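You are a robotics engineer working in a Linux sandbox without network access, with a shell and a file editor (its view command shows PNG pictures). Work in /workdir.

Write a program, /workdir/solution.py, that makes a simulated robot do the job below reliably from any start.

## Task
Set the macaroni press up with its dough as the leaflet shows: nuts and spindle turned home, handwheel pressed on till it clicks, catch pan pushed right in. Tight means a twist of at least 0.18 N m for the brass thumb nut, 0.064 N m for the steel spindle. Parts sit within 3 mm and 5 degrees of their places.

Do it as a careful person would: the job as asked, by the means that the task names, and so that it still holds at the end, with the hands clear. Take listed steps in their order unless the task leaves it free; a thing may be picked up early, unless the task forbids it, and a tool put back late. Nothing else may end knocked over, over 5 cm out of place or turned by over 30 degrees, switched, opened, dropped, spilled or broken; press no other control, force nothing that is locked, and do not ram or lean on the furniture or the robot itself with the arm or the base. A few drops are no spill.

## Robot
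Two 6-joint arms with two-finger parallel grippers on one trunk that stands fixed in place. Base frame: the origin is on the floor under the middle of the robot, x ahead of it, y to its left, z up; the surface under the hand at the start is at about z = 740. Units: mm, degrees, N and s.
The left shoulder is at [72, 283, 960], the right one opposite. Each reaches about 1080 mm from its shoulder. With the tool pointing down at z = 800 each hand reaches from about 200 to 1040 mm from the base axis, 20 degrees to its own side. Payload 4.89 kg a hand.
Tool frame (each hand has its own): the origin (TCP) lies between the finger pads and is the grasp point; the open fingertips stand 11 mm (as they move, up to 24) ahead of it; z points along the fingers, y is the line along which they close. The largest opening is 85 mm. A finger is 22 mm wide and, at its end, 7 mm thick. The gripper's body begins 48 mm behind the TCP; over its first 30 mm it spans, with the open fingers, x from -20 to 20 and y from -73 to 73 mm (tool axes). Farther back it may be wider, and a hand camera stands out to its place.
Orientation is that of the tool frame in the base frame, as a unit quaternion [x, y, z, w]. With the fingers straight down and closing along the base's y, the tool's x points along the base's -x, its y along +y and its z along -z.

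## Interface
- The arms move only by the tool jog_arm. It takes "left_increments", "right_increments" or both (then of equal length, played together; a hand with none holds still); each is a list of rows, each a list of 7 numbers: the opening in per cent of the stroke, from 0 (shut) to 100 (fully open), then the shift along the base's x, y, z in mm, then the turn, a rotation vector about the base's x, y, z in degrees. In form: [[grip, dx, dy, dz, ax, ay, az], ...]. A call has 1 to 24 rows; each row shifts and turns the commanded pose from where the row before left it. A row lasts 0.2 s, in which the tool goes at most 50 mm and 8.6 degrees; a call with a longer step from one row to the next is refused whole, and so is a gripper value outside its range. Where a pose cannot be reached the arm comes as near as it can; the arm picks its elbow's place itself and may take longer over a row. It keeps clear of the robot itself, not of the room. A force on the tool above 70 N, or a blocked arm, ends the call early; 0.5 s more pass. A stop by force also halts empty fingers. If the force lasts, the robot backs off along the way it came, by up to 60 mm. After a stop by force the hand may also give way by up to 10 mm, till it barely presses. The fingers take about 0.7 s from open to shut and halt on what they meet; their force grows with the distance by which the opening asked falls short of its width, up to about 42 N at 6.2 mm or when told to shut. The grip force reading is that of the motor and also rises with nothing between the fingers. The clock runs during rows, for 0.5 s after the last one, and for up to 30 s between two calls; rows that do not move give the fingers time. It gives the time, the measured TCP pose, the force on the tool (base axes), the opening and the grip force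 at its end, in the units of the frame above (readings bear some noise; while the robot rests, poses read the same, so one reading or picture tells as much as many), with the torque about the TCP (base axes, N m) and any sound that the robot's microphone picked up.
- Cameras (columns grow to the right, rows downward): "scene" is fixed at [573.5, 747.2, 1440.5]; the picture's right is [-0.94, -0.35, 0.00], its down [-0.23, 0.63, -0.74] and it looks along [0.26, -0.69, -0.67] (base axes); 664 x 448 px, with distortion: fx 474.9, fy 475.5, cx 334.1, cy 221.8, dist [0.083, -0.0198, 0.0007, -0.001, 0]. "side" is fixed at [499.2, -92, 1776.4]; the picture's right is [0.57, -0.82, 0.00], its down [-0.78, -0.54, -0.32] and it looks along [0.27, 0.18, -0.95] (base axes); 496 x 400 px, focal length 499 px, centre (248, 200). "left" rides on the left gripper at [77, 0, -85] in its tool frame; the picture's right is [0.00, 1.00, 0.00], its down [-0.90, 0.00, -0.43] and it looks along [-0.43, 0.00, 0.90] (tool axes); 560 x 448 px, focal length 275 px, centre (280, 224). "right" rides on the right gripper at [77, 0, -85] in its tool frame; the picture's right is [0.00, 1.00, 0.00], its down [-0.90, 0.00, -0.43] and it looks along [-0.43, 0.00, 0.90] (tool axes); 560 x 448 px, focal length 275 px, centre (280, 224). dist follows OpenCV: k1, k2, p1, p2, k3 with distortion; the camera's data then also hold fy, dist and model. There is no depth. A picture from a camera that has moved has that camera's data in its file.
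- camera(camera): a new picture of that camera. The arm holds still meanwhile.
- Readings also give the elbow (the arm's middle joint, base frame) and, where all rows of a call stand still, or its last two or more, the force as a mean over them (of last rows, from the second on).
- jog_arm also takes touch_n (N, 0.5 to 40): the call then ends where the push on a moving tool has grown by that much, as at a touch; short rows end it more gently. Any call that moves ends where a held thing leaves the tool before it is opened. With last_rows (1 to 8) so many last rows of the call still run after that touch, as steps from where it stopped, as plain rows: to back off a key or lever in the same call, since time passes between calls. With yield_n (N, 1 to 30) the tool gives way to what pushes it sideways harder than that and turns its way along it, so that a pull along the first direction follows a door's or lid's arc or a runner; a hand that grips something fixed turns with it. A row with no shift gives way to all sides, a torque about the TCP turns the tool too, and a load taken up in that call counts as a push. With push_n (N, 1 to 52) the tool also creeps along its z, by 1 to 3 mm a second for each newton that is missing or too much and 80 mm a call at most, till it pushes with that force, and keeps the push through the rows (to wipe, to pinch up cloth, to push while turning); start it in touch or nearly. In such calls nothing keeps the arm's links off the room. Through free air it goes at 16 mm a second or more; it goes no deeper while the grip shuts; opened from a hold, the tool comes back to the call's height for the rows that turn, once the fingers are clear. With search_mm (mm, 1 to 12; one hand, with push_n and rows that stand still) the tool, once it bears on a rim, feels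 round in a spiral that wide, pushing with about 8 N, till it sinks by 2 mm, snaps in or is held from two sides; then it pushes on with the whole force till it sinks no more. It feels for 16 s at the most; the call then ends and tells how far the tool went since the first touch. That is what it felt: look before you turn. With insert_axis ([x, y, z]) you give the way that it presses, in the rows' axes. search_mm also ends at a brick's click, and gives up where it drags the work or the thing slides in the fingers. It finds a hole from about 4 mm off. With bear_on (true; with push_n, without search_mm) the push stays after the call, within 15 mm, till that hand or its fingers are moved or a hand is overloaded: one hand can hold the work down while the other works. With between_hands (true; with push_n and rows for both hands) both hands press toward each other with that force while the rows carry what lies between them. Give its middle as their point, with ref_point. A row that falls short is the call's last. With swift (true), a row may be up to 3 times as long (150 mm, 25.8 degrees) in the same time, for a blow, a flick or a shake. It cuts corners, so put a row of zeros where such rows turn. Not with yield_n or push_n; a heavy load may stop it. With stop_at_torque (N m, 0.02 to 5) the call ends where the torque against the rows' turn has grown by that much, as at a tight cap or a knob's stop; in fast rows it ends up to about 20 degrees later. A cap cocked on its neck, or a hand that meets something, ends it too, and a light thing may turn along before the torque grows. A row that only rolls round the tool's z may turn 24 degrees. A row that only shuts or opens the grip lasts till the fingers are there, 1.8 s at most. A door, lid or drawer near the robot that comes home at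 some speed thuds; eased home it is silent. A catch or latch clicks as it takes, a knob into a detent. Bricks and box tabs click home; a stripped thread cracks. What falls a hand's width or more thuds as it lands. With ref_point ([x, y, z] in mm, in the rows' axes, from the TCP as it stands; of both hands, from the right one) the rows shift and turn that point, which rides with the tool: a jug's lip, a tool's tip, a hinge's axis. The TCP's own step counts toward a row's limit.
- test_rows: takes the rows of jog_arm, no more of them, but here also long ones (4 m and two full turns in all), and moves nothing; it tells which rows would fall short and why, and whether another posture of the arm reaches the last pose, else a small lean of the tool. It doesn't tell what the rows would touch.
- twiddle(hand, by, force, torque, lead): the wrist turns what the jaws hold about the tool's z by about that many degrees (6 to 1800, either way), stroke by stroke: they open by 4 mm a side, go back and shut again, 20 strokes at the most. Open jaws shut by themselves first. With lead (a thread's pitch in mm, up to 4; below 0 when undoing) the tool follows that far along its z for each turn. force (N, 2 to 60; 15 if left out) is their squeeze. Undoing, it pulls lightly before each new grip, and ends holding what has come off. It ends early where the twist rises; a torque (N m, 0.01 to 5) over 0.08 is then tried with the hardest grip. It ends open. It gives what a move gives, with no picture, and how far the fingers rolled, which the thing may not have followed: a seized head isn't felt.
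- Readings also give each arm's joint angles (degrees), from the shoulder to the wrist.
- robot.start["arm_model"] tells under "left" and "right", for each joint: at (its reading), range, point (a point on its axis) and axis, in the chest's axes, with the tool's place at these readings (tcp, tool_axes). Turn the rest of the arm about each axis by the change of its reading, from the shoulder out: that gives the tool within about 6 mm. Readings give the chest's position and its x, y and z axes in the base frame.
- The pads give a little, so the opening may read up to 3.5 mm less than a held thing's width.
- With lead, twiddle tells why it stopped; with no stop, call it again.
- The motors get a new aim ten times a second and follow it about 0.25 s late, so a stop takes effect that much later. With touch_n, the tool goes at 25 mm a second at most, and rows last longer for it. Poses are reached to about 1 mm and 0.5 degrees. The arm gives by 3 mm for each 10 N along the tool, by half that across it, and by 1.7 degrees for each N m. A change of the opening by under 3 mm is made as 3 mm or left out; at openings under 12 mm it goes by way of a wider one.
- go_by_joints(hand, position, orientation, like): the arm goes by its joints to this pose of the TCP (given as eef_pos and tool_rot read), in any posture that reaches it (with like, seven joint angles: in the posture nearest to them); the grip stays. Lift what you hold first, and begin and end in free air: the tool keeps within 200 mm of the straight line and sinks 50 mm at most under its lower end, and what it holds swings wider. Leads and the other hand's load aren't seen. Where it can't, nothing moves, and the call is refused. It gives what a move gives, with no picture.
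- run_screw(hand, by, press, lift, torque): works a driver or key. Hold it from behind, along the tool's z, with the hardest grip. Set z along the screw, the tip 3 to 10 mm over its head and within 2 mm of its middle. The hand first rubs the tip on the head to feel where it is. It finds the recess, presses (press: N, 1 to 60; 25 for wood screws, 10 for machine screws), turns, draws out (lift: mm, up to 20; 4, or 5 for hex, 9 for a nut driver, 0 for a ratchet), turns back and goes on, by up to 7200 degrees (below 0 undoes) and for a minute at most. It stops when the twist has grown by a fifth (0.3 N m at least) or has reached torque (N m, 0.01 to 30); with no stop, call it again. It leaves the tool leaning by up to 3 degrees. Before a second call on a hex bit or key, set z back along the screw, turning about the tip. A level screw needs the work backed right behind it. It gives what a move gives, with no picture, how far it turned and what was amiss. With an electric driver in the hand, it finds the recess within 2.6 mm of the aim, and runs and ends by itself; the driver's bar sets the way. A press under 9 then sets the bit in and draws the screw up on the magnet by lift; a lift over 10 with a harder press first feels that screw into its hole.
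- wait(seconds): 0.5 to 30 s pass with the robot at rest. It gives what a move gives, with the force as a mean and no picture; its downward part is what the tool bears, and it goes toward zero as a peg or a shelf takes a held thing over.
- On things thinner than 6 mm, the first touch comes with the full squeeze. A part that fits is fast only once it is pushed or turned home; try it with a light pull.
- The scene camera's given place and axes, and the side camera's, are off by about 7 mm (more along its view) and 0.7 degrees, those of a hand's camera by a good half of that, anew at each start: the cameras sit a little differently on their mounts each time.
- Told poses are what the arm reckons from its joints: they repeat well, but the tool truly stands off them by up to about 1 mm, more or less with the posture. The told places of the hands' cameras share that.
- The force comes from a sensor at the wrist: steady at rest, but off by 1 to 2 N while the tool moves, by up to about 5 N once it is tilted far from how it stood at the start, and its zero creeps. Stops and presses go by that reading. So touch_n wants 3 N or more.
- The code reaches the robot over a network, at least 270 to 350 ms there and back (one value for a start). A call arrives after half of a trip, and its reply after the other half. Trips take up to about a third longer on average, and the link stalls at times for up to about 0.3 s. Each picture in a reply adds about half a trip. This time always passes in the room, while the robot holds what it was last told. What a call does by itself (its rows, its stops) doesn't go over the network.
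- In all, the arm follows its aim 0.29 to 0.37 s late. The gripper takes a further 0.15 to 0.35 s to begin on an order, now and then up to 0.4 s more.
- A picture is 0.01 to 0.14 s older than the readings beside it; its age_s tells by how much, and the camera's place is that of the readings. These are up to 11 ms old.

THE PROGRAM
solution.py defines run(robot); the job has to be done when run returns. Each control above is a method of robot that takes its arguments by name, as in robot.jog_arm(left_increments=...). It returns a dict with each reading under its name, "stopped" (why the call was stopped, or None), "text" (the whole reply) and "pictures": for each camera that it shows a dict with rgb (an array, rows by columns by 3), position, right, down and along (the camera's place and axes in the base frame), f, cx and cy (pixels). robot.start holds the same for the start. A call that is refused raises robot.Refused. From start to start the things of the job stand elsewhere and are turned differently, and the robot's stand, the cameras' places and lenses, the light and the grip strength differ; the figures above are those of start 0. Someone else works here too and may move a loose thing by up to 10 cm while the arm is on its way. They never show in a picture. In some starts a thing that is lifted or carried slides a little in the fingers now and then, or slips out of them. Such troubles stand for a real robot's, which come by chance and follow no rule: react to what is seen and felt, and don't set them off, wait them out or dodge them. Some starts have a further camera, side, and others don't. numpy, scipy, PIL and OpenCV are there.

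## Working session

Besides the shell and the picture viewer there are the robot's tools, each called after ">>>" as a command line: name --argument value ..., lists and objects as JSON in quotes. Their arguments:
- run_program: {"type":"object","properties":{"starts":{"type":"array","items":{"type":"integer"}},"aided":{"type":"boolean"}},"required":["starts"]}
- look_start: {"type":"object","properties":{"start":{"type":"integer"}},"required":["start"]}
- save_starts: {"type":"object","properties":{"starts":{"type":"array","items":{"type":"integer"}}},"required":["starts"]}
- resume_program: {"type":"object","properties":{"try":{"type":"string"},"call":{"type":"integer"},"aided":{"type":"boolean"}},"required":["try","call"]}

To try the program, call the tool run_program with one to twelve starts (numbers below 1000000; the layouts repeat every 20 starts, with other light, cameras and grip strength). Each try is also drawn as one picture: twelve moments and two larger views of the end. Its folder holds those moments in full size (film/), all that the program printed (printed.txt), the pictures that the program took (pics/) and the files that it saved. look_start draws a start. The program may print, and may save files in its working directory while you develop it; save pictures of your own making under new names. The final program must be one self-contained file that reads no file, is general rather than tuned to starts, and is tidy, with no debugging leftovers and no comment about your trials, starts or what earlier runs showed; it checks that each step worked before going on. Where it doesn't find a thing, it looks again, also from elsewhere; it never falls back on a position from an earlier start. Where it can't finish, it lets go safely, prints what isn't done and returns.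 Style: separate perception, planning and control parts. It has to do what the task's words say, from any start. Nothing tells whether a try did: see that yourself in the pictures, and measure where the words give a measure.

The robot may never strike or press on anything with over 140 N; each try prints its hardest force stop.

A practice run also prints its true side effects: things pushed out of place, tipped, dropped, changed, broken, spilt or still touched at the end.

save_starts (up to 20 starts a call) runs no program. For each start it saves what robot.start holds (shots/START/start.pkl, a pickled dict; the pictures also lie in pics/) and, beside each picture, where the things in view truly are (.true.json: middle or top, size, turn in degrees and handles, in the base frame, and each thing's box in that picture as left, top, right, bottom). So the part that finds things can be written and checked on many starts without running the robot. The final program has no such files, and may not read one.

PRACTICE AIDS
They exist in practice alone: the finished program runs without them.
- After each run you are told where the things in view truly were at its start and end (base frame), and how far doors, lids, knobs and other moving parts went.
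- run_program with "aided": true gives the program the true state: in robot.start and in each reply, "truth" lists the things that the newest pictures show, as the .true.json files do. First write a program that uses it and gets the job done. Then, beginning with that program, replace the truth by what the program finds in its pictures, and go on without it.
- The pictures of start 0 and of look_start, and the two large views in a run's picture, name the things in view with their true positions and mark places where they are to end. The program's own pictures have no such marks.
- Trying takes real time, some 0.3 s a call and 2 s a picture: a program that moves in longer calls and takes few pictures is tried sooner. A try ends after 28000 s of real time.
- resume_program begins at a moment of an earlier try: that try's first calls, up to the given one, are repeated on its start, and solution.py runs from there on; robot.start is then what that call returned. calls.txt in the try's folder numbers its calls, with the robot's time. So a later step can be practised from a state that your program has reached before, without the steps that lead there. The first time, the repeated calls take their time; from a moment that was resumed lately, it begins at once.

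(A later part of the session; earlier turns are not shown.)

```bash
cd /workdir && cat src/b_perception.py
```

```text
# ======================================================================================
# Perception
# ======================================================================================

SEEN = 0.42  # the score from which a sighting is believed
NOMINAL_MOUNT = Pose([77.1, 0.0, -85.15], turn([0, -25.52, 0]) @ turn([0, 0, 90]))

# Ranges of log(green), log(red / green) and log(green / blue), each less that of the table.
COLOURS = dict(
    table=((-0.9, 0.2), (-0.06, 0.09), (-0.1, 0.12)),
    wood=((-0.9, 0.15), (0.09, 0.35), (0.2, 0.6)),
    plain=((-0.9, 0.5), (-0.1, 0.2), (-0.2, 0.25)),
    white=((-0.2, 0.5), (-0.12, 0.05), (-0.2, 0.02)),
    dough=((-0.35, 0.3), (-0.06, 0.115), (0.13, 0.6)),
    brass=((-1.6, 0.4), (-0.15, 0.8), (0.68, 3)),
    red=((-3, 0), (0.5, 2), (-0.2, 0.55)),
    black=((-3, -0.7), (-0.2, 0.3), (-0.3, 0.2)),
    shade=((-4, -0.55), (-0.1, 0.5), (-0.2, 0.7)),
    steel=((-1.1, -0.12), (-0.1, 0.3), (-0.15, 0.24)))


class Camera:
    """A hand camera: where it sits on the tool, as far as that is known."""

    def __init__(self):
        self.mount = NOMINAL_MOUNT


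def told_tool_pose(picture):
    axes = np.column_stack([picture["right"], picture["down"], picture["along"]])
    return Pose(picture["position"], Rotation.from_matrix(axes).as_matrix()) @ NOMINAL_MOUNT.inverse()


class View:
    """A picture with the tool pose that it was taken from."""

    def __init__(self, picture, camera, width):
        self.camera = camera
        self.tool = told_tool_pose(picture)
        self.f, self.centre = picture["f"], np.array([picture["cx"], picture["cy"]]) - 0.5
        self.rgb = picture["rgb"]
        self.image = cv2.GaussianBlur(self.rgb.astype(np.float32), (0, 0), 0.6)
        self.free = self._unhidden_by_hand(width)
        self._colours = {}

    @property
    def eye(self):
        return self.tool @ self.camera.mount

    def _unhidden_by_hand(self, width):
        hand = np.zeros(self.rgb.shape[:2], np.uint8)
        for corners in finger_hulls(width):
            ahead = self.camera.mount.inverse()(corners)
            pixels = ahead[:, :2] / np.maximum(ahead[:, 2:], 5) * self.f + self.centre
            cv2.fillConvexPoly(hand, cv2.convexHull(pixels.astype(np.int32)), 1)
        hand[-55:] = hand[0] = hand[:, 0] = hand[:, -1] = 1
        return cv2.dilate(hand, np.ones((9, 9), np.uint8)) == 0

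    @cached_property
    def _tones(self):
        red, green, blue = np.log(self.image + 8).transpose(2, 0, 1)
        tones = np.stack([green, red - green, green - blue], -1)
        pale = self.free & (green > 4.35) & (red > blue) & (tones[..., 1] < 0.22) & (tones[..., 2] < 0.33)
        return tones - np.median(tones[pale if pale.any() else self.free], axis=0)

    def colour(self, name):
        """How well each pixel has a colour, from 0 to 1."""
        if name not in self._colours:
            low, high = np.array(COLOURS[name]).T
            inside = np.minimum(self._tones - low, high - self._tones) / [0.12, 0.04, 0.04]
            self._colours[name] = np.clip(0.5 + inside, 0, 1).prod(2).astype(np.float32)
        return self._colours[name]

    @cached_property
    def grain(self):
        """Cosine and sine of twice the direction across the nearby edge, fading where there is none."""
        du, dv = (cv2.Sobel(self.image, cv2.CV_32F, *order, scale=1 / 8) for order in ((1, 0), (0, 1)))
        uu, vv, uv = (cv2.GaussianBlur(product.sum(2), (0, 0), 1.3) for product in (du * du, dv * dv, du * dv))
        return np.stack([uu - vv, 2 * uv], -1) / (uu + vv + 40)[..., None]

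    def hint(self, name):
        """Where a thing of this colour may be: the colour close by and an edge not far off."""
        edge = cv2.dilate((np.linalg.norm(self.grain, axis=2) > 0.5) * self.free.view(np.uint8), np.ones((61, 61)))
        return cv2.dilate(self.colour(name) * self.free, np.ones((9, 9))) * edge

    def project(self, points):
        ahead = self.eye.inverse()(points)
        return ahead[..., :2] / np.maximum(ahead[..., 2:], 1) * self.f + self.centre

    def shows(self, pixels):
        size = np.array(self.free.shape[::-1])
        index = np.clip(np.rint(pixels), 0, size - 1).astype(int)
        return self.free[index[..., 1], index[..., 0]]

    def sample(self, pixels, image=None):
        """Interpolated values at a two-dimensional array of pixels."""
        return np.concatenate([cv2.remap(self.image if image is None else image, rows.astype(np.float32), None,
                                         cv2.INTER_LINEAR, borderMode=cv2.BORDER_REPLICATE)
                               for rows in np.array_split(pixels, 1 + len(pixels) // 30000)])

    def on_plane(self, pixels, z):
        """Where the rays through pixels meet a level plane."""
        eye = self.eye
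        pixels = np.asarray(pixels, float)
        rays = np.concatenate([(pixels - self.centre) / self.f, np.ones_like(pixels[..., :1])], -1) @ eye.R.T
        return eye.p + rays * (z - eye.p[2]) / np.minimum(rays[..., 2:], -1e-3)


def expected_edges(view, shape, pose, covers=()):
    """Edge points of a placed shape that a view should show, their pixels and the edges' normals there."""
    eye = view.eye.p
    points, tangents = shape.edges(pose.inverse()(eye))
    points, tangents = pose(points), tangents @ pose.R.T
    pixels = view.project(points)
    seen = view.shows(pixels) | (shape is PADS)
    for cover, at in covers:
        seen &= ~cover.hides(at.inverse()(points), at.inverse()(eye), margin=1.0)
    along = unit(view.project(points + 0.5 * tangents) - pixels)
    return points[seen], pixels[seen], np.c_[-along[:, 1], along[:, 0]][seen]


def nearest_edges(view, pixels, normals, reach):
    """Looks along each normal for the picture's edge; gives its offset in pixels and how clear it is."""
    if not len(pixels):
        return np.zeros(0), np.zeros(0)
    steps = np.arange(-np.ceil(reach) - 2, np.ceil(reach) + 2.1, 0.5)
    line = pixels[:, None] + steps[None, :, None] * normals[:, None]
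    aside = np.c_[normals[:, 1], -normals[:, 0]][:, None]
    profile = sum(view.sample(line + shift * aside) for shift in (-1, 0, 1)) / 3
    slope = np.linalg.norm(profile[:, 2:] - profile[:, :-2], axis=2)
    before, here, after, steps = slope[:, :-2], slope[:, 1:-1], slope[:, 2:], steps[2:-2]
    merit = np.sqrt(here) * np.exp(-(steps / reach) ** 2) * (here >= before) * (here > after)
    rows, best = np.arange(len(pixels)), merit.argmax(1)
    before, here, after = before[rows, best], here[rows, best], after[rows, best]
    offset = steps[best] + 0.25 * (before - after) / np.minimum(before - 2 * here + after, -1e-6)
    clear = np.where(merit[rows, best] > 0, here ** 2 / (here ** 2 + 8.0 ** 2), 0)
    return np.where(clear > 0, offset, 0), clear


def edge_equations(view, shape, pose, reach, covers=()):
    """One row an edge point: how it moves with the pose (6), with the mount (6), its offset and its clarity."""
    points, pixels, normals = expected_edges(view, shape, pose, covers)
    eye = view.eye
    ahead = eye.inverse()(points)
    pull = np.c_[normals, -(normals * ahead[:, :2]).sum(1) / ahead[:, 2]] * view.f / ahead[:, 2:] @ eye.R.T
    by_pose = np.c_[pull, np.cross(points - pose.p, pull)] * (shape is not PADS)
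    by_mount = -np.c_[pull @ view.tool.R, np.cross(points - eye.p, pull) @ view.tool.R]
    return np.column_stack([by_pose, by_mount, *nearest_edges(view, pixels, normals, reach)])


def robust_step(equations, reach, strayed, slack):
    """Least-squares step that ignores stray edges and is drawn back to the first guess."""
    jacobian, offset, clear = equations[:, :len(slack)], equations[:, -2], equations[:, -1]
    stiffness, step = 1 / slack ** 2, np.zeros(len(slack))
    for scale in (0.6 * reach, 0.4 * reach, 0.3 * reach):
        weight = clear / (1 + ((offset - jacobian @ step) / scale) ** 2) / max(1, reach / 2) ** 2
        step = np.linalg.solve(jacobian.T * weight @ jacobian + np.diag(stiffness),
                               jacobian.T @ (weight * offset) - stiffness * strayed)
    return step


def six(shift, degrees):
    return np.r_[np.broadcast_to(shift, 3), np.radians(np.broadcast_to(degrees, 3))]


def gap(start, end):
    return six(end.p - start.p, turn_between(start.R, end.R))


def stepped(pose, step):
    return Pose(pose.p + step[:3], turn(np.degrees(step[3:])) @ pose.R)


def fit(views, shape, guess, slack, reaches=(6, 4, 3, 2, 2, 1.5, 1.5), covers=()):
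    """Moves a shape until its edges lie on those of the pictures; gives the pose and the share of edges found."""
    pose, support = guess, 0.0
    for reach in reaches:
        equations = np.vstack([edge_equations(view, shape, pose, reach, covers) for view in views])
        if len(equations) < 8:
            return guess, 0.0
        support = np.mean(equations[:, -1] * np.exp(-equations[:, -2] ** 2 / 2))
        pose = stepped(pose, robust_step(equations, reach, gap(guess, pose), slack))
    return pose, support


def calibrate(camera, views, guess, covers=()):
    """Fits the camera's mount and the stand's pose to views of the stand taken with open fingers."""
    pose, slack = guess, np.r_[six([10, 10, 0.3], [0.02, 0.02, 5]), six(2, 0.15)]
    for i, reach in enumerate((12, 10, 8, 6, 4, 3, 2, 4, 3, 2, 1.5, 1.5)):
        equations = [edge_equations(view, STAND.shape, pose, reach, covers) for view in views]
        if i > 6:
            equations += [edge_equations(view, PADS, view.tool, reach) for view in views]
        step = robust_step(np.vstack(equations), reach,
                           np.r_[gap(guess, pose), gap(NOMINAL_MOUNT, camera.mount)], slack)
        pose, camera.mount = stepped(pose, step[:6]), stepped(camera.mount, step[6:])
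    return fit(views, STAND.shape, pose, slack[:6], (1.5,), covers)


@dataclass
class Sighting:
    part: Part
    pose: Pose
    score: float

    @property
    def middle(self):
        return self.pose([0, 0, self.part.height / 2])


def seen_mean(views, points, value):
    """Mean of value(view, pixels) over the points of each row and the views that show them."""
    total = count = 0
    for view in views:
        pixels = view.project(points)
        seen = view.shows(pixels)
        total, count = total + (value(view, pixels) * seen).sum(1), count + seen.sum(1)
    return total / np.maximum(count, 0.8 * points.shape[1])


def has_colour(views, points, name):
    return seen_mean(views, points, lambda view, pixels: view.sample(pixels, view.colour(name)))


def colour_match(views, part, origins, R):
    return np.min([has_colour(views, origins[:, None] + points @ R.T, name) for name, points in part.patches], axis=0)


def edge_match(views, part, origins, R, count):
    """Rough agreement of the part's upper edges with the pictures, for many places at once."""
    points, tangents = part.shape.edges(R[2] * 1e4 + 1)
    chosen = np.linspace(0, len(points) - 1, count).astype(int)
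    points, tangents = origins[:, None] + points[chosen] @ R.T, tangents[chosen] @ R.T

    def agreement(view, pixels):
        du, dv = unit(view.project(points + tangents) - pixels).transpose(2, 0, 1)
        grain = view.sample(pixels, view.grain)
        return grain[..., 0] * (dv * dv - du * du) - grain[..., 1] * 2 * du * dv

    return seen_mean(views, points, agreement)


def likely_poses(views, part, cells, rests, count):
    """The best poses of a part that rests with its most telling patch over one of the cells."""
    name, patch = part.patches[0]
    hints = [(view, view.hint(name)) for view in views]
    found, hinted = [], {}
    for R in rests:
        anchor = R @ patch.mean(0)
        lift = 0 if part is LEAFLET else -part.shape.lowest(R)
        height = round(lift + anchor[2])
        if height not in hinted:
            above = cells[:, None] + UP * height
            hinted[height] = cells[np.max([view.sample(view.project(above), hint)[:, 0] for view, hint in hints], 0) > 0.5]
        origins = hinted[height] + [-anchor[0], -anchor[1], lift]
        if not len(origins):
            continue
        colour = np.sqrt(colour_match(views, part, origins, R))
        best = np.flatnonzero(colour > 0.55)
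        for samples, keep in ((11, 400), (40, 40)):
            score = colour[best] * edge_match(views, part, origins[best], R, samples) if len(best) else np.zeros(0)
            best, score = best[np.argsort(-score)[:keep]], np.sort(score)[::-1]
        found += [Sighting(part, Pose(origin, R), value) for origin, value in zip(origins[best], score)]
    kept = []
    for sighting in sorted(found, key=lambda s: -s.score):
        rivals = [other for other in kept if np.linalg.norm(other.middle - sighting.middle) < 20]
        if len(rivals) < 3 and not any(np.allclose(other.pose.R, sighting.pose.R) for other in rivals):
            kept.append(sighting)
            if len(kept) == count:
                break
    return [sighting.pose for sighting in kept]


def refine(views, part, guess, slack, reaches=(5, 4, 3, 2, 2, 1.5, 1.5), covers=()):
    pose, support = fit(views, part.shape, guess, slack, reaches, covers)
    return Sighting(part, pose, support * np.sqrt(colour_match(views, part, pose.p[None], pose.R)[0]))


def search(views, part, cells, rests=None, count=6):
    """Sightings of a part over the cells, one for each place, the best first."""
    slack = six([6, 6, 0.3], [0.02, 0.02, 5]) if part in (STAND, LEAFLET) else six(4, 8)
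    guesses = likely_poses(views, part, cells, part.rests if rests is None else rests, count)
    kept = []
    for sighting in sorted((refine(views, part, guess, slack) for guess in guesses), key=lambda s: -s.score):
        if all(np.linalg.norm(other.middle - sighting.middle) > 20 for other in kept):
            kept.append(sighting)
    return kept


def levelled(R):
    """The nearest orientation with the axis straight up or down."""
    axis = R[:, 2] * np.sign(R[2, 2])
    return turn(unit(np.cross(axis, UP)) * np.degrees(np.arccos(min(axis[2], 1)))) @ R


def examine(views, rough):
    """Settles from close views how a part rests: flat on the table or a board, or else leaning."""
    part, flat = rough.part, levelled(rough.pose.R)
    top = np.r_[rough.pose([0, 0, 0.8 * part.height])[:2], 0]

    def resting(R, ground):
        return Pose(top - R[:, 2] * [1, 1, 0] * 0.8 * part.height + UP * (ground - part.shape.lowest(R)), R)

    level = [refine(views, part, resting(flat, z), six([4, 4, 0.2], [0.01, 0.01, 8])) for z in (BOARD, TABLE)]
    guesses = [rough.pose] + [resting(turn(axis[:, 0] * 11) @ flat, TABLE) for axis in turned(360, 90, flat)]
    leaning = [refine(views, part, guess, six(4, 8)) for guess in guesses]
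    for seen in leaning:
        astray = np.abs(LEVELS - seen.pose.p[2] - part.shape.lowest(seen.pose.R)).min()
        seen.score *= np.exp(-max(0, astray / 10 - 0.2) ** 2)
    level, leaning = (max(sightings, key=lambda seen: seen.score) for sightings in (level, leaning))
    return leaning if leaning.score > level.score + 0.07 else level


def evidence(views, seen):
    """Edges found less edges missed: unlike the score, it favours a pose that explains more of the picture."""
    return (seen.score - 0.35) * sum(len(expected_edges(view, seen.part.shape, seen.pose)[0]) for view in views)


def recognise(views, part, cells):
    """The best sighting of a part in close views, whichever way up it lies; None if there is none."""
    found = [examine(views, rough) for rests in (part.rests, part.fallen)
             for rough in search(views, part, cells, rests)[:1] if rough.score > SEEN]
    return max((seen for seen in found if seen.score > SEEN), default=None,
               key=lambda seen: evidence(views, seen) * (1.1 if seen.pose.tilt < 60 else 1))


def held_pose(view, part, expected, pivot, squeeze):
    """A held part's pose in the tool frame, squeezed as it is: it may have slid between the pads or swung."""
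    view = copy(view)
    view.tool = Pose(np.zeros(3), np.diag([1, squeeze, 1]))
    unmoved = fit([view], part.shape, expected, six([0.4, 0.3, 0.4], 0.3), (2, 1.5, 1.5))
    guesses = [Pose(pivot + UP * slide, turn([0, swing, 0])) @ expected.shifted(-pivot)
               for slide, swing in ((0, 0), (5, 0), (0, -9), (0, 9))]
    moved = max((fit([view], part.shape, guess, six([2, 0.3, 3], [0.3, 4, 0.3]), (7, 5, 3, 2, 1.5, 1.5))
                 for guess in guesses), key=lambda fitted: fitted[1])
    return moved if moved[1] > unmoved[1] + 0.1 else (expected, unmoved[1])


def seat_check(view, part, pose, covers):
    return True
```

```bash
cd /workdir && cat src/c_planning.py; cat z_debug.py; cat x_dough.py; cat lg.sh rp.py
```

```text
# ======================================================================================
# Planning
# ======================================================================================

HIGHEST = 1055.0  # of the TCP, so that the wrist stays under the shelf
OVER_POSTS = 207.0  # in the stand's frame: at this height a part clears the studs
STANDOFF = 50.0  # from here a hand has its last look at a part
CLEAR = 0.03  # the risk of a pose that is well away from everything
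STILL = np.zeros((1, 3))
WAY_UP = UP * np.array([[0], [15], [35], [70], [120]])
PAN_LAID = Pose([0, -52, 14])  # in the stand's frame: the pan's nose is between the rails
PAN_LIFT = 11.0  # it is carried there over the rails and under the deck


class Chain:
    """An arm's joints, as the robot describes them."""

    def __init__(self, start, side):
        model = start["arm_model"][side]
        chest = Pose(start["chest position"], np.transpose(start["chest axes"]))
        self.home, self.limits, points, axes = (np.delete(model[key], 2, 0) for key in ("at", "range", "point", "axis"))
        self.points, self.axes = chest(points), unit(axes @ chest.R.T)
        self.tool = chest @ Pose(model["tcp"], np.transpose(model["tool_axes"]))
        self.sense = np.sign(self.axes[5] @ self.tool.axis)

    def _forward(self, angles):
        moved, points, axes = Pose(np.zeros(3)), [], []
        for angle, point, axis in zip(angles - self.home[:5], self.points, self.axes):
            points.append(moved(point))
            axes.append(moved.R @ axis)
            R = turn(axis * angle)
            moved = moved @ Pose(point - R @ point, R)
        return moved @ self.tool, np.array(points), np.array(axes)

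    def posture(self, pose):
        """The wrist's roll about the tool's z and balls that cover the forearm; None if out of reach."""
        angles = self.home[:5]
        for _ in range(15):
            tool, points, axes = self._forward(angles)
            error = np.r_[pose.p - tool.p, 300 * (pose.axis - tool.axis)]
            if np.abs(error).max() < 1:
                break
            step = np.linalg.lstsq(np.c_[np.cross(axes, tool.p - points), 300 * np.cross(axes, tool.axis)].T, error)[0]
            angles = angles + np.degrees(step) / max(1, np.abs(step).max() / 0.5)
        else:
            return None
        roll = wrap(self.sense * self.home[5] + turn_between(tool.R, pose.R) @ tool.axis)
        if abs(roll) > 168 or np.any(angles < self.limits[:5, 0] + 12) or np.any(angles > self.limits[:5, 1] - 12):
            return None
        joints = [points[2], points[3], points[4], tool([0, 0, -242]), tool([0, 0, -190])]
        centres = np.vstack([np.linspace(a, b, 1 + int(np.linalg.norm(b - a) / 40)) for a, b in zip(joints, joints[1:])])
        return roll, np.c_[centres, np.full(len(centres), 52)]

    def reaches(self, position):
        return self.posture(Pose(position, pointing_down())) is not None

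    def within_reach(self, pose):
        """A pose, drawn toward the shoulder as far as the arm needs."""
        inward = unit((self.points[0] - pose.p) * [1, 1, 0])
        return next(filter(self.posture, (pose.shifted(inward * by) for by in range(0, 400, 8))), pose)


class Scene:
    """What is known of the things on the table."""

    def __init__(self):
        self.stand = self.leaflet = self.holder = None
        self.loose = []  # sightings
        self.seated = []
        self.views = []  # from high up, for what the models leave out

    def press(self):
        pieces = [(seat.part.shape, self.stand @ seat.pose) for seat in self.seated]
        return [(STAND.shape, self.stand)] + pieces if self.stand else []

    def note(self, seen):
        """Enters a sighting in place of those that it contradicts."""
        self.loose = [other for other in self.loose if np.linalg.norm(other.middle - seen.middle) > 22] + [seen]

    def forget(self, seen):
        self.loose = [other for other in self.loose if other is not seen]

    def solids(self, but=None):
        others = [(LEAFLET.shape, self.leaflet), (HOLDER, self.holder)]
        others += [(seen.part.shape, seen.pose) for seen in self.loose if seen is not but]
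        return self.press() + [(shape, pose) for shape, pose in others if pose]

    def cells(self, xs, ys):
        """Places where a loose part may be: on the table, on the boards or on a flat top of the press."""
        cells = lattice(xs, ys, LEVELS)
        solids = self.press() + [(LEAFLET.shape, self.leaflet)] * bool(self.leaflet)

        def room(points):
            return np.min([shape.distances(at.inverse()(points)).min(0) for shape, at in solids], axis=0)

        return cells[(room(cells + UP * 6) > 4) & ((cells[:, 2] <= BOARD) | (room(cells - UP * 2) < 0))]

    def ground(self, points):
        """Height of the table, or of a board if one is there or may be."""
        near, far = ((points * [1, 1, 0] + UP * BOARD)[:, None] + ring(radius, 0, 6) for radius in (5, 22))
        table, wood = ([has_colour(self.views, around, name) for around in (near, far)] for name in ("table", "wood"))
        return np.where(table[0] - 3 * wood[0] + (table[1] - wood[1]) / 2 > 0.15, TABLE, BOARD)

    def doubt(self, points):
        """Share of the points that pictures show, but never against bare table or board."""
        shown = free = np.zeros(len(points), bool)
        for view in self.views:
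            pixels = view.project(points[:, None])
            bare = view.sample(pixels, view.colour("table")) + view.sample(pixels, view.colour("wood")) > 0.4
            shown, free = shown | view.shows(pixels)[:, 0], free | (view.shows(pixels) & bare)[:, 0]
        return np.mean(shown & ~free)

    def risk(self, chain, pose, hand, shifts=STILL, but=None):
        """How near an arm comes to things as its tool is shifted from a pose: 0 far off, 1 or more touching."""
        posture = chain.posture(pose)
        if posture is None:
            return np.inf
        balls = np.vstack([np.c_[pose(hand[:, :3]), hand[:, 3]], posture[1]])
        centres, radii = (balls[:, :3] + shifts[:, None]).reshape(-1, 3), np.tile(balls[:, 3], len(shifts))
        risk = sum(np.exp(-((shape.distances(at.inverse()(centres)) - radii) / (2 + radii / 5)).min(1)).sum()
                   for shape, at in self.solids(but))
        bottoms = centres[:, 2] - radii
        low, bulky = bottoms < BOARD + 20, (bottoms < TABLE + 130) & (radii > 15)
        if low.any():
            risk += np.exp(-((bottoms[low] - self.ground(centres[low])) / (1 + radii[low] / 8)).min())
        if bulky.any():
            risk += 0.2 * self.doubt(centres[bulky] - UP * radii[bulky, None])
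        return risk

    def cost(self, chain, pose, *sweep, roll=0):
        """The risk, and a little more for a wrist that is far from a roll."""
        risk = self.risk(chain, pose, *sweep)
        return risk + 0.05 * ((chain.posture(pose)[0] - roll) / 120) ** 2 if risk < np.inf else risk


@dataclass
class Grasp:
    part: Part
    grip: Grip
    hold: Pose  # the tool in the part's frame
    lean: float  # of the tool from the part's axis
    spare: float  # by how much the fingers are opened beyond the part's width
    tool: Pose  # where the part is taken

    @property
    def opening(self):
        return self.grip.width + self.spare

    @property
    def hand(self):
        return np.vstack([hand_spheres(self.grip.width), hand_spheres(self.opening)])

    @property
    def fits(self):
        """Whether the pads bear on the part and nothing else of the hand meets it."""
        hand = hand_spheres(self.grip.width + 5)
        pads = self.hold(lattice([-6, 0, 6], [self.grip.width / 2 - 1.5], finger_reach(self.grip.width) - np.r_[3, 8, 15]))
        return (self.part.shape.distances(self.hold(hand[:, :3])) - hand[:, 3]).min() > 0 \
            and self.part.shape.distances(pads).min() < 0.5

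    @property
    def load(self):
        """The hand with the part in it."""
        points = self.hold.inverse()(self.part.shape.edges(np.array([1e4, 0, 0]))[0][::4])
        return np.vstack([hand_spheres(self.grip.width), np.c_[points, np.full(len(points), 12)]])


def way_out(pose):
    """Shifts of a hand that rises, or backs off along its fingers and rises from there."""
    back = -pose.axis * np.array([[12], [28], [STANDOFF]])
    return np.vstack([WAY_UP, back, back[-1] + WAY_UP[2:]])


def lean_cost(pose):
    return 0.25 * ((180 - pose.tilt) / 45) ** 3


def cheapest(options, dear):
    """The least cost and its thing among (cost, thing) pairs, where dear(thing) adds to the cost."""
    least, best = np.inf, None
    for cost, thing in sorted(options, key=lambda option: option[0]):
        if cost >= least:
            break
        cost += dear(thing)
        if cost < least:
            least, best = cost, thing
    return least, best


def grasps(seen, grip, leans):
    """The grasps of a sighted part, each with its cost for a leaning tool, a shallow grip and tight fingers."""
    part = seen.part
    for at in [seen.pose] + [seen.pose @ Pose(UP * part.height, UPSIDE_DOWN)] * part.reversible:
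        for spin, lean, short in product(grip.spins, leans, (0, 3, 6)):
            R = pointing_down(spin, lean)
            hold = Pose(grip.middle + R[:, 2] * (grip.depth - short - finger_reach(grip.width)), R)
            cost = lean_cost(at @ hold) + 0.025 * short ** 2
            if cost < 1.5:
                yield cost, Grasp(part, grip, hold, lean, 20, at @ hold)
                yield cost + 0.15, Grasp(part, grip, hold, lean, 10, at @ hold)


def settings(grasp):
    """Ways to set a held part down, with their costs: upright, or leaning so that it tips the right way."""
    hand, part = grasp.hand, grasp.part
    for tip in (0, 30, 50, 65, 75, 85) if abs(grasp.lean) > 60 and part is not SPINDLE else (0,):
        R = turn(grasp.hold.R[:, 1] * np.sign(grasp.lean) * tip)
        tool = Pose(-UP * part.shape.lowest(R), R) @ grasp.hold
        drop = max(0, 2 + (hand[:, 3] - tool(hand[:, :3])[:, 2]).max())
        yield lean_cost(tool) + tip / 80 + 0.5 * (tip > 70) + drop / 6, Pose(UP * (drop - part.shape.lowest(R)), R)


def plan_grasp(scene, chain, seen):
    """A straight grasp or, where that is hard to make, a leaning one to stand the part upright with."""
    part = seen.part
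    options = list(grasps(seen, part.grip, [0]))
    if seen.pose.tilt > 12:
        leans = [lean * side for lean in (15, 30, 45, 60, 75, 90, 105, 120, 128, 135) for side in (-1, 1)]
        options += [(cost + 0.3 + min(cost for cost, _ in settings(grasp)), grasp)
                    for grip in [part.grip, *part.other_grips] for cost, grasp in grasps(seen, grip, leans) if grasp.fits]
    return cheapest(options, lambda grasp: scene.cost(chain, grasp.tool, grasp.hand, way_out(grasp.tool), seen))


def plan_pan_entry(scene, chain, grasp, but=None):
    """Where the held pan comes down before the deck: straight, or with its handle swung aside."""
    handle = np.vstack([grasp.hand, [*grasp.hold.inverse()([0, -64, 13]), 9]])
    options = []
    for yaw in (0, -12, 12, -24, 24):
        R = turn(UP * yaw)
        options.append((abs(yaw) / 200, Pose([0, -47 - 35 * abs(R[1, 0]), PAN_LAID.p[2] + PAN_LIFT] - R[:, 1] * 35, R)))
    return cheapest(options, lambda entry: scene.cost(chain, scene.stand @ entry @ grasp.hold, handle, WAY_UP, but))


def plan_pan_grasp(scene, chain, seen):
    """A grasp of the pan's handle with which it can also be laid between the rails."""
    def dear(grasp):
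        cost = scene.cost(chain, grasp.tool, grasp.hand, way_out(grasp.tool), seen)
        cost += scene.cost(chain, scene.stand @ PAN_LAID @ grasp.hold, grasp.hand, WAY_UP, seen)
        return cost + plan_pan_entry(scene, chain, grasp, seen)[0] if cost < 5 else cost + 5

    return cheapest(grasps(seen, PAN.grip, range(-40, 41, 5)), dear)


def plan_pan_turn(scene, chain, seen):
    """After how many parts the pan is laid ready: after all, unless the press would then bar the arm's way."""
    costs = {}
    for count in (len(SEATS), 7, 1):
        later = copy(scene)
        later.seated = SEATS[:count]
        later.loose = [other for other in scene.loose if other.part not in [seat.part for seat in later.seated]]
        costs[count] = plan_pan_grasp(later, chain, seen)[0]
        if costs[count] < 0.6:
            break
    return min(costs, key=costs.get)


def plan_pan_push(scene, chain, way):
    """The pose in which shut fingers end when they have pushed the pan's handle in by a given way."""
    options, out = [], -scene.stand.R[:, 1]
    for spin, sideways, outward, aside in product(range(0, 360, 90), range(-40, 41, 10), range(0, 41, 10), (0, -9, 9)):
        R = turn([outward, 0, 0]) @ turn([0, sideways, 0]) @ pointing_down(spin)
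        x, y, z = (lattice([-11, 11], [-8, 8], [finger_reach(0)]) @ R.T).T
        tool = scene.stand @ Pose([aside - x.mean(), -70 - y.max(), 19 - z.min()], R)
        options.append((lean_cost(tool) + abs(aside) / 40, tool))
    sweep = np.vstack([out * np.arange(0, way, 20)[:, None], out * way + WAY_UP, out * 15 + WAY_UP])
    return cheapest(options, lambda tool: scene.cost(chain, tool, hand_spheres(0), sweep))


def plan_seating(scene, chain, grasp, seat):
    """Where a held part is lowered to, turned so that the hand keeps clearest; a screw's has room to turn."""
    hand = np.vstack([hand_spheres(grasp.grip.width + spare) for spare in (0, 14)])

    def dear(place):
        tool = scene.stand @ place @ grasp.hold
        near, high = tool.shifted(UP * seat.hover), tool.shifted(UP * max(seat.hover, OVER_POSTS - place.p[2]))
        if not chain.posture(near):
            return np.inf
        way = np.vstack([np.linspace(tool.p, near.p, 3), np.linspace(near.p, chain.within_reach(high).p, 4)])
        return scene.cost(chain, tool, hand, way - tool.p, roll=-110 if seat.thread else 0)

    return cheapest([(0, seat.pose @ Pose(UP * seat.rest, turn(UP * spin))) for spin in grasp.grip.spins], dear)


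def free_spots(scene, chains, near):
    """Bare, flat places to stand a part on that the arms reach, the best first."""
    spots = lattice(np.arange(450, 800, 15), near[1] + np.arange(-450, 451, 15), [TABLE, BOARD])
    around = spots[:, None] + np.r_[ring(42, 0, 12), ring(20, 0, 6)]
    bare = np.where(spots[:, 2] == TABLE, *(has_colour(scene.views, around, name) for name in ("table", "wood")))
    room = np.min([shape.distances(at.inverse()(spots + UP * 8)).min(0) for shape, at in scene.solids()], axis=0)
    cost = 4 * (1 - bare) + np.exp((50 - room) / 20) + np.linalg.norm(spots - near, axis=1) / 500
    kept = []
    for index in np.argsort(cost):
        if all(np.linalg.norm(spots[index] - spot) > 35 for _, spot in kept) \
                and all(chain.reaches(spots[index] + UP * 200) for chain in chains):
            kept.append((cost[index], spots[index]))
            if len(kept) == 6:
                break
    return kept


def plan_put_down(scene, chain, grasp, next_chain):
    """Where, and how turned, a held part is set down so that it can be taken anew."""
    spots = [(0, scene.holder.p)] if grasp.part is SPINDLE else free_spots(scene, [next_chain], grasp.tool.p)
    options = [(spot_cost + cost, Pose(spot, R) @ setting)
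               for spot_cost, spot in spots for cost, setting in settings(grasp) for R in turned(360, 30)]
    return cheapest(options, lambda pose: scene.cost(chain, pose @ grasp.hold, grasp.hand, way_out(pose @ grasp.hold)))


def plan_look(scene, chain, position, R):
    """The lowest clear pose at or over a position."""
    for z in np.r_[np.arange(position[2], HIGHEST, 15), HIGHEST]:
        pose = chain.within_reach(Pose([*position[:2], z], R))
        if scene.risk(chain, pose, hand_spheres(95)) < CLEAR:
            break
    return pose


def between(start, end, roll, share):
    """A pose on the way from one to another along which the tool rolls by the given angle."""
    swing = turn_between(start.R, end.R @ turn(-UP * roll))
    return Pose(start.p + share * (end.p - start.p), turn(share * swing) @ start.R @ turn(UP * share * roll))


def plan_route(scene, chain, start, end, roll, hand):
    """The two corners of a way that rises no higher than it needs to, crosses over and comes down."""
    for z in np.r_[np.arange(max(start.p[2], end.p[2]), HIGHEST, 20), max(HIGHEST, end.p[2])]:
        corners = [chain.within_reach(pose.shifted(UP * (z - pose.p[2]))) for pose in (start, end)]
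        count = 2 + int(max(np.linalg.norm(corners[1].p - corners[0].p) / 25, abs(roll) / 15))
        if all(scene.risk(chain, between(*corners, roll, share), hand) < 3 * CLEAR for share in np.linspace(0, 1, count)):
            break
    return corners


# ---------------------------------------------------------------- development only
import pickle as _pk, traceback as _tb, time as _time
np.set_printoptions(precision=2,suppress=True,linewidth=200)
_LOG=open('log.txt','w'); _PICS=[]; _T=[0.0]; _TRUTH={}
def _log(*a): print(f'{_T[0]:6.1f}',*a,file=_LOG,flush=True)
def _ps(p): return 'None' if p is None else f'{p.p.round(1)} y{p.yaw:.0f} t{p.tilt:.1f}'
def _wrap(owner,name,after):
    f=owner[name] if isinstance(owner,dict) else getattr(owner,name)
    def g(*a,**k):
        r=f(*a,**k); after(r,*a,**k); return r
    if isinstance(owner,dict): owner[name]=g
    else: setattr(owner,name,g)
def _truth(reply):
    for t in reply.get('truth') or []:
        if 'nut' in t['name']: _TRUTH.setdefault('nut',{})[t['centre'][2]>900,round(t['centre'][0]/40),round(t['centre'][1]/40)]=t
        else: _TRUTH[t['name'].split()[-1]]=t
    _TRUTH['last']=reply.get('truth')
def _tr(name): return [(*map(int,t['centre']),int(t.get('yaw')),int(t.get('tilt'))) for t in _TRUTH.get('last') or [] if t['name'].endswith(name)]
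def _jog(r,arm,steps,**o):
    _T[0]=arm.reply.get('time_s',_T[0]); _truth(arm.reply)
    _log(f'  jog {arm.side[0]} n{len(steps)} {o or ""} p{arm.pose.p.round(1)} roll{arm.roll:.0f} w{arm.read("gripper_width")}/{arm.opening:.0f} ff{arm.read("finger_force")} F{arm.read("contact_force")} Mz{arm.read("moment")[2]}',(r or '')[:130],arm.reply.get('heard') or '')
_wrap(Arm,'jog',_jog)
def _look(arm):
    r=arm.robot.camera(camera=arm.side); pic=r['pictures'][arm.side]; _truth(r)
    v=View(pic,arm.camera,arm.read('gripper_width')); v.index=len(_PICS); g=arm.grasp
    _PICS.append(dict(pic,rgb=cv2.imencode('.png',pic['rgb'])[1],side=arm.side,w=float(arm.read('gripper_width')),mount=(arm.camera.mount.p,arm.camera.mount.R),truth=r.get('truth'),
        stand=arm.scene.stand and (arm.scene.stand.p,arm.scene.stand.R),seated=len(arm.scene.seated),held=g and (g.part.name,g.hold.p,g.hold.R)))
    _log(f' look #{v.index} {arm.side[0]}',(v.tool.p-arm.pose.p).round(1)); return v
Arm.look=_look
G=globals()
_wrap(G,'search',lambda r,views,part,*a,**k:_log(' search',part.name,[v.index for v in views],[f'{s.score:.2f} {_ps(s.pose)}' for s in r[:3]]))
_wrap(G,'examine',lambda r,views,s:_log(' examine',r.part.name,f'{r.score:.2f} ev{evidence(views,r):.0f}',_ps(r.pose),r.middle.round(1),_tr(r.part.name)))
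_wrap(G,'calibrate',lambda r,cam,*a:_log(' calibrate',_ps(r[0]),f'{r[1]:.2f}',gap(NOMINAL_MOUNT,cam.mount)*[1,1,1,57,57,57]))
_wrap(G,'held_pose',lambda r,v,part,e,pv,sq:_log(' held',part.name,f'{r[1]:.2f}',gap(e,r[0])*[1,1,1,57,57,57],'at',(v.tool@r[0])([0,0,part.height/2]).round(1),f't{(v.tool@r[0]).tilt:.0f}',_tr(part.name)))
for _n in ('plan_grasp','plan_pan_grasp'):
    _wrap(G,_n,lambda r,*a:_log(' grasp',f'{r[0]:.2f}',r[1] and f'grip {r[1].grip.middle} lean {r[1].lean} spare {r[1].spare} {_ps(r[1].tool)}'))
for _n in ('plan_seating','plan_put_down','plan_pan_push'):
    _wrap(G,_n,lambda r,*a,_n=_n:_log(' '+_n,f'{r[0]:.2f}',_ps(r[1])))
_wrap(G,'plan_pan_turn',lambda r,*a:_log(' pan turn',r))
_wrap(G,'seat_check',lambda r,v,part,*a:_log(' seat check',part.name,r,_tr(part.name)))
_wrap(Job,'follow_stand',lambda r,j,a,v:_log(' stand',_ps(j.scene.stand),'%.2f'%fit([v],STAND.shape,j.scene.stand,six(.1,.01),(1.5,),j.scene.press()[1:]+([(a.grasp.part.shape,v.tool@a.grasp.hold.inverse())] if a.grasp else []))[1]))
_wrap(Job,'pan_on_stand',lambda r,j,a:_log(' pan on stand',_ps(r),_tr('pan')))
_wrap(Job,'lower',lambda r,j,a,seat,tool:_log(' lowered',seat.part.name,(a.pose.p-tool.p).round(1),_tr(seat.part.name)))
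_wrap(Screwing,'_turn',lambda r,s,*a,**k:_log(f' screw height {s.height:.1f} twist {s.arm.read("moment")[2]-s.zero:.2f}',_tr('nut' if s.thread.pitch<2 else 'spindle')))
_print=print
def print(*a,**k):
    if 'file' not in k:
        _log('==',*a)
        if str(a[0]).endswith('done'): return
    _print(*a,**k)
_run=run
def run(robot):
    try: _run(robot)
    except Exception: _log(_tb.format_exc()); _print(_tb.format_exc()[-600:])
    finally: _pk.dump(_PICS,open('pics.pkl','wb'))

def run(robot):
    job=Job(robot); arm=job.left; arm.scene.stand=None
    job.scene.risk=lambda *a,**k:0
    def tr(): return [t for t in arm.reply['truth'] if 'dough' in t['name'] and 'board' not in t['name']][0]
    base=np.array(tr()['centre'],float)-UP*27.5
    arm.opening=67
    arm.travel(Pose(base+UP*120,pointing_down(0)))
    def go(o):
        t=arm.reply['time_s']; arm.opening=o; st=arm.jog(pause(1))
        return f'{arm.read("gripper_width")}/{arm.read("finger_force")}'+('!' if st else '')+('L' if arm.reply['time_s']-t>1.72 else '')
    for yaw in (0,90):
        R=pointing_down(yaw); d=0; arm.opening=67
        base=np.r_[tr()['centre'][:2],base[2]]
        arm.glide(Pose(base+UP*85,R)); arm.glide(Pose(base+UP*DOUGH.grip.level,R),10)
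        out=[]
        for i in range(12):
            go(55-d)
            go(FIRST-d); t=arm.reply['time_s']
            arm._take(robot.jog_arm(left_increments=[[100*(FIRST-d-o)/85,0,0,0,0,0,0] for o in RAMP]))
            a=f'{arm.reply["time_s"]-t:.1f}s:{arm.read("gripper_width")}'+('!' if arm.reply['stopped'] else '')
            b=go(FIRST-d-RAMP[-1]); f=arm.read('finger_force')
            out.append(f'{a},{b}')
            if f<1.3: d+=3; out.append('D')
        _print(yaw,' '.join(out))
        go(67); go(67); arm.glide(Pose(base+UP*85,R))
FIRST=48.2; RAMP=np.arange(1,13)*0.52
#!/bin/bash
# lg.sh run from to [pattern to drop]
awk -v a=$2 -v b=$3 '$1+0>=a && $1+0<=b' runs/$1/log.txt | grep -v -E "${4:-XXXX}" | sed -e 's/stopped in row/ROW/; s/(right hand)//; s/(left hand)//; s/  */ /g; s/; the commanded.*//; s/the force on the tool changed by.*/TOUCH/; s/the torque grew.*/TORQUE/' | cut -c1-${W:-170}
from dev import *
def pics(run):
    P=pickle.load(open(glob.glob(f'/workdir/runs/{run}')[0]+'/pics.pkl','rb'))
    for p in P: p['rgb']=cv2.imdecode(p['rgb'],1)
    return P
def view(p):
    c=Camera(); c.mount=Pose(*p['mount']); return View(p,c,p['w'])
def crop(v,point,half,k):
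    q=v.project(np.array(point,float)); return up(cv2.getRectSubPix(v.rgb,(2*half,2*half),tuple(map(float,q))),k)
def ptruth(p,n): return [t for t in p['truth'] or [] if t['name'].endswith(n)]
```

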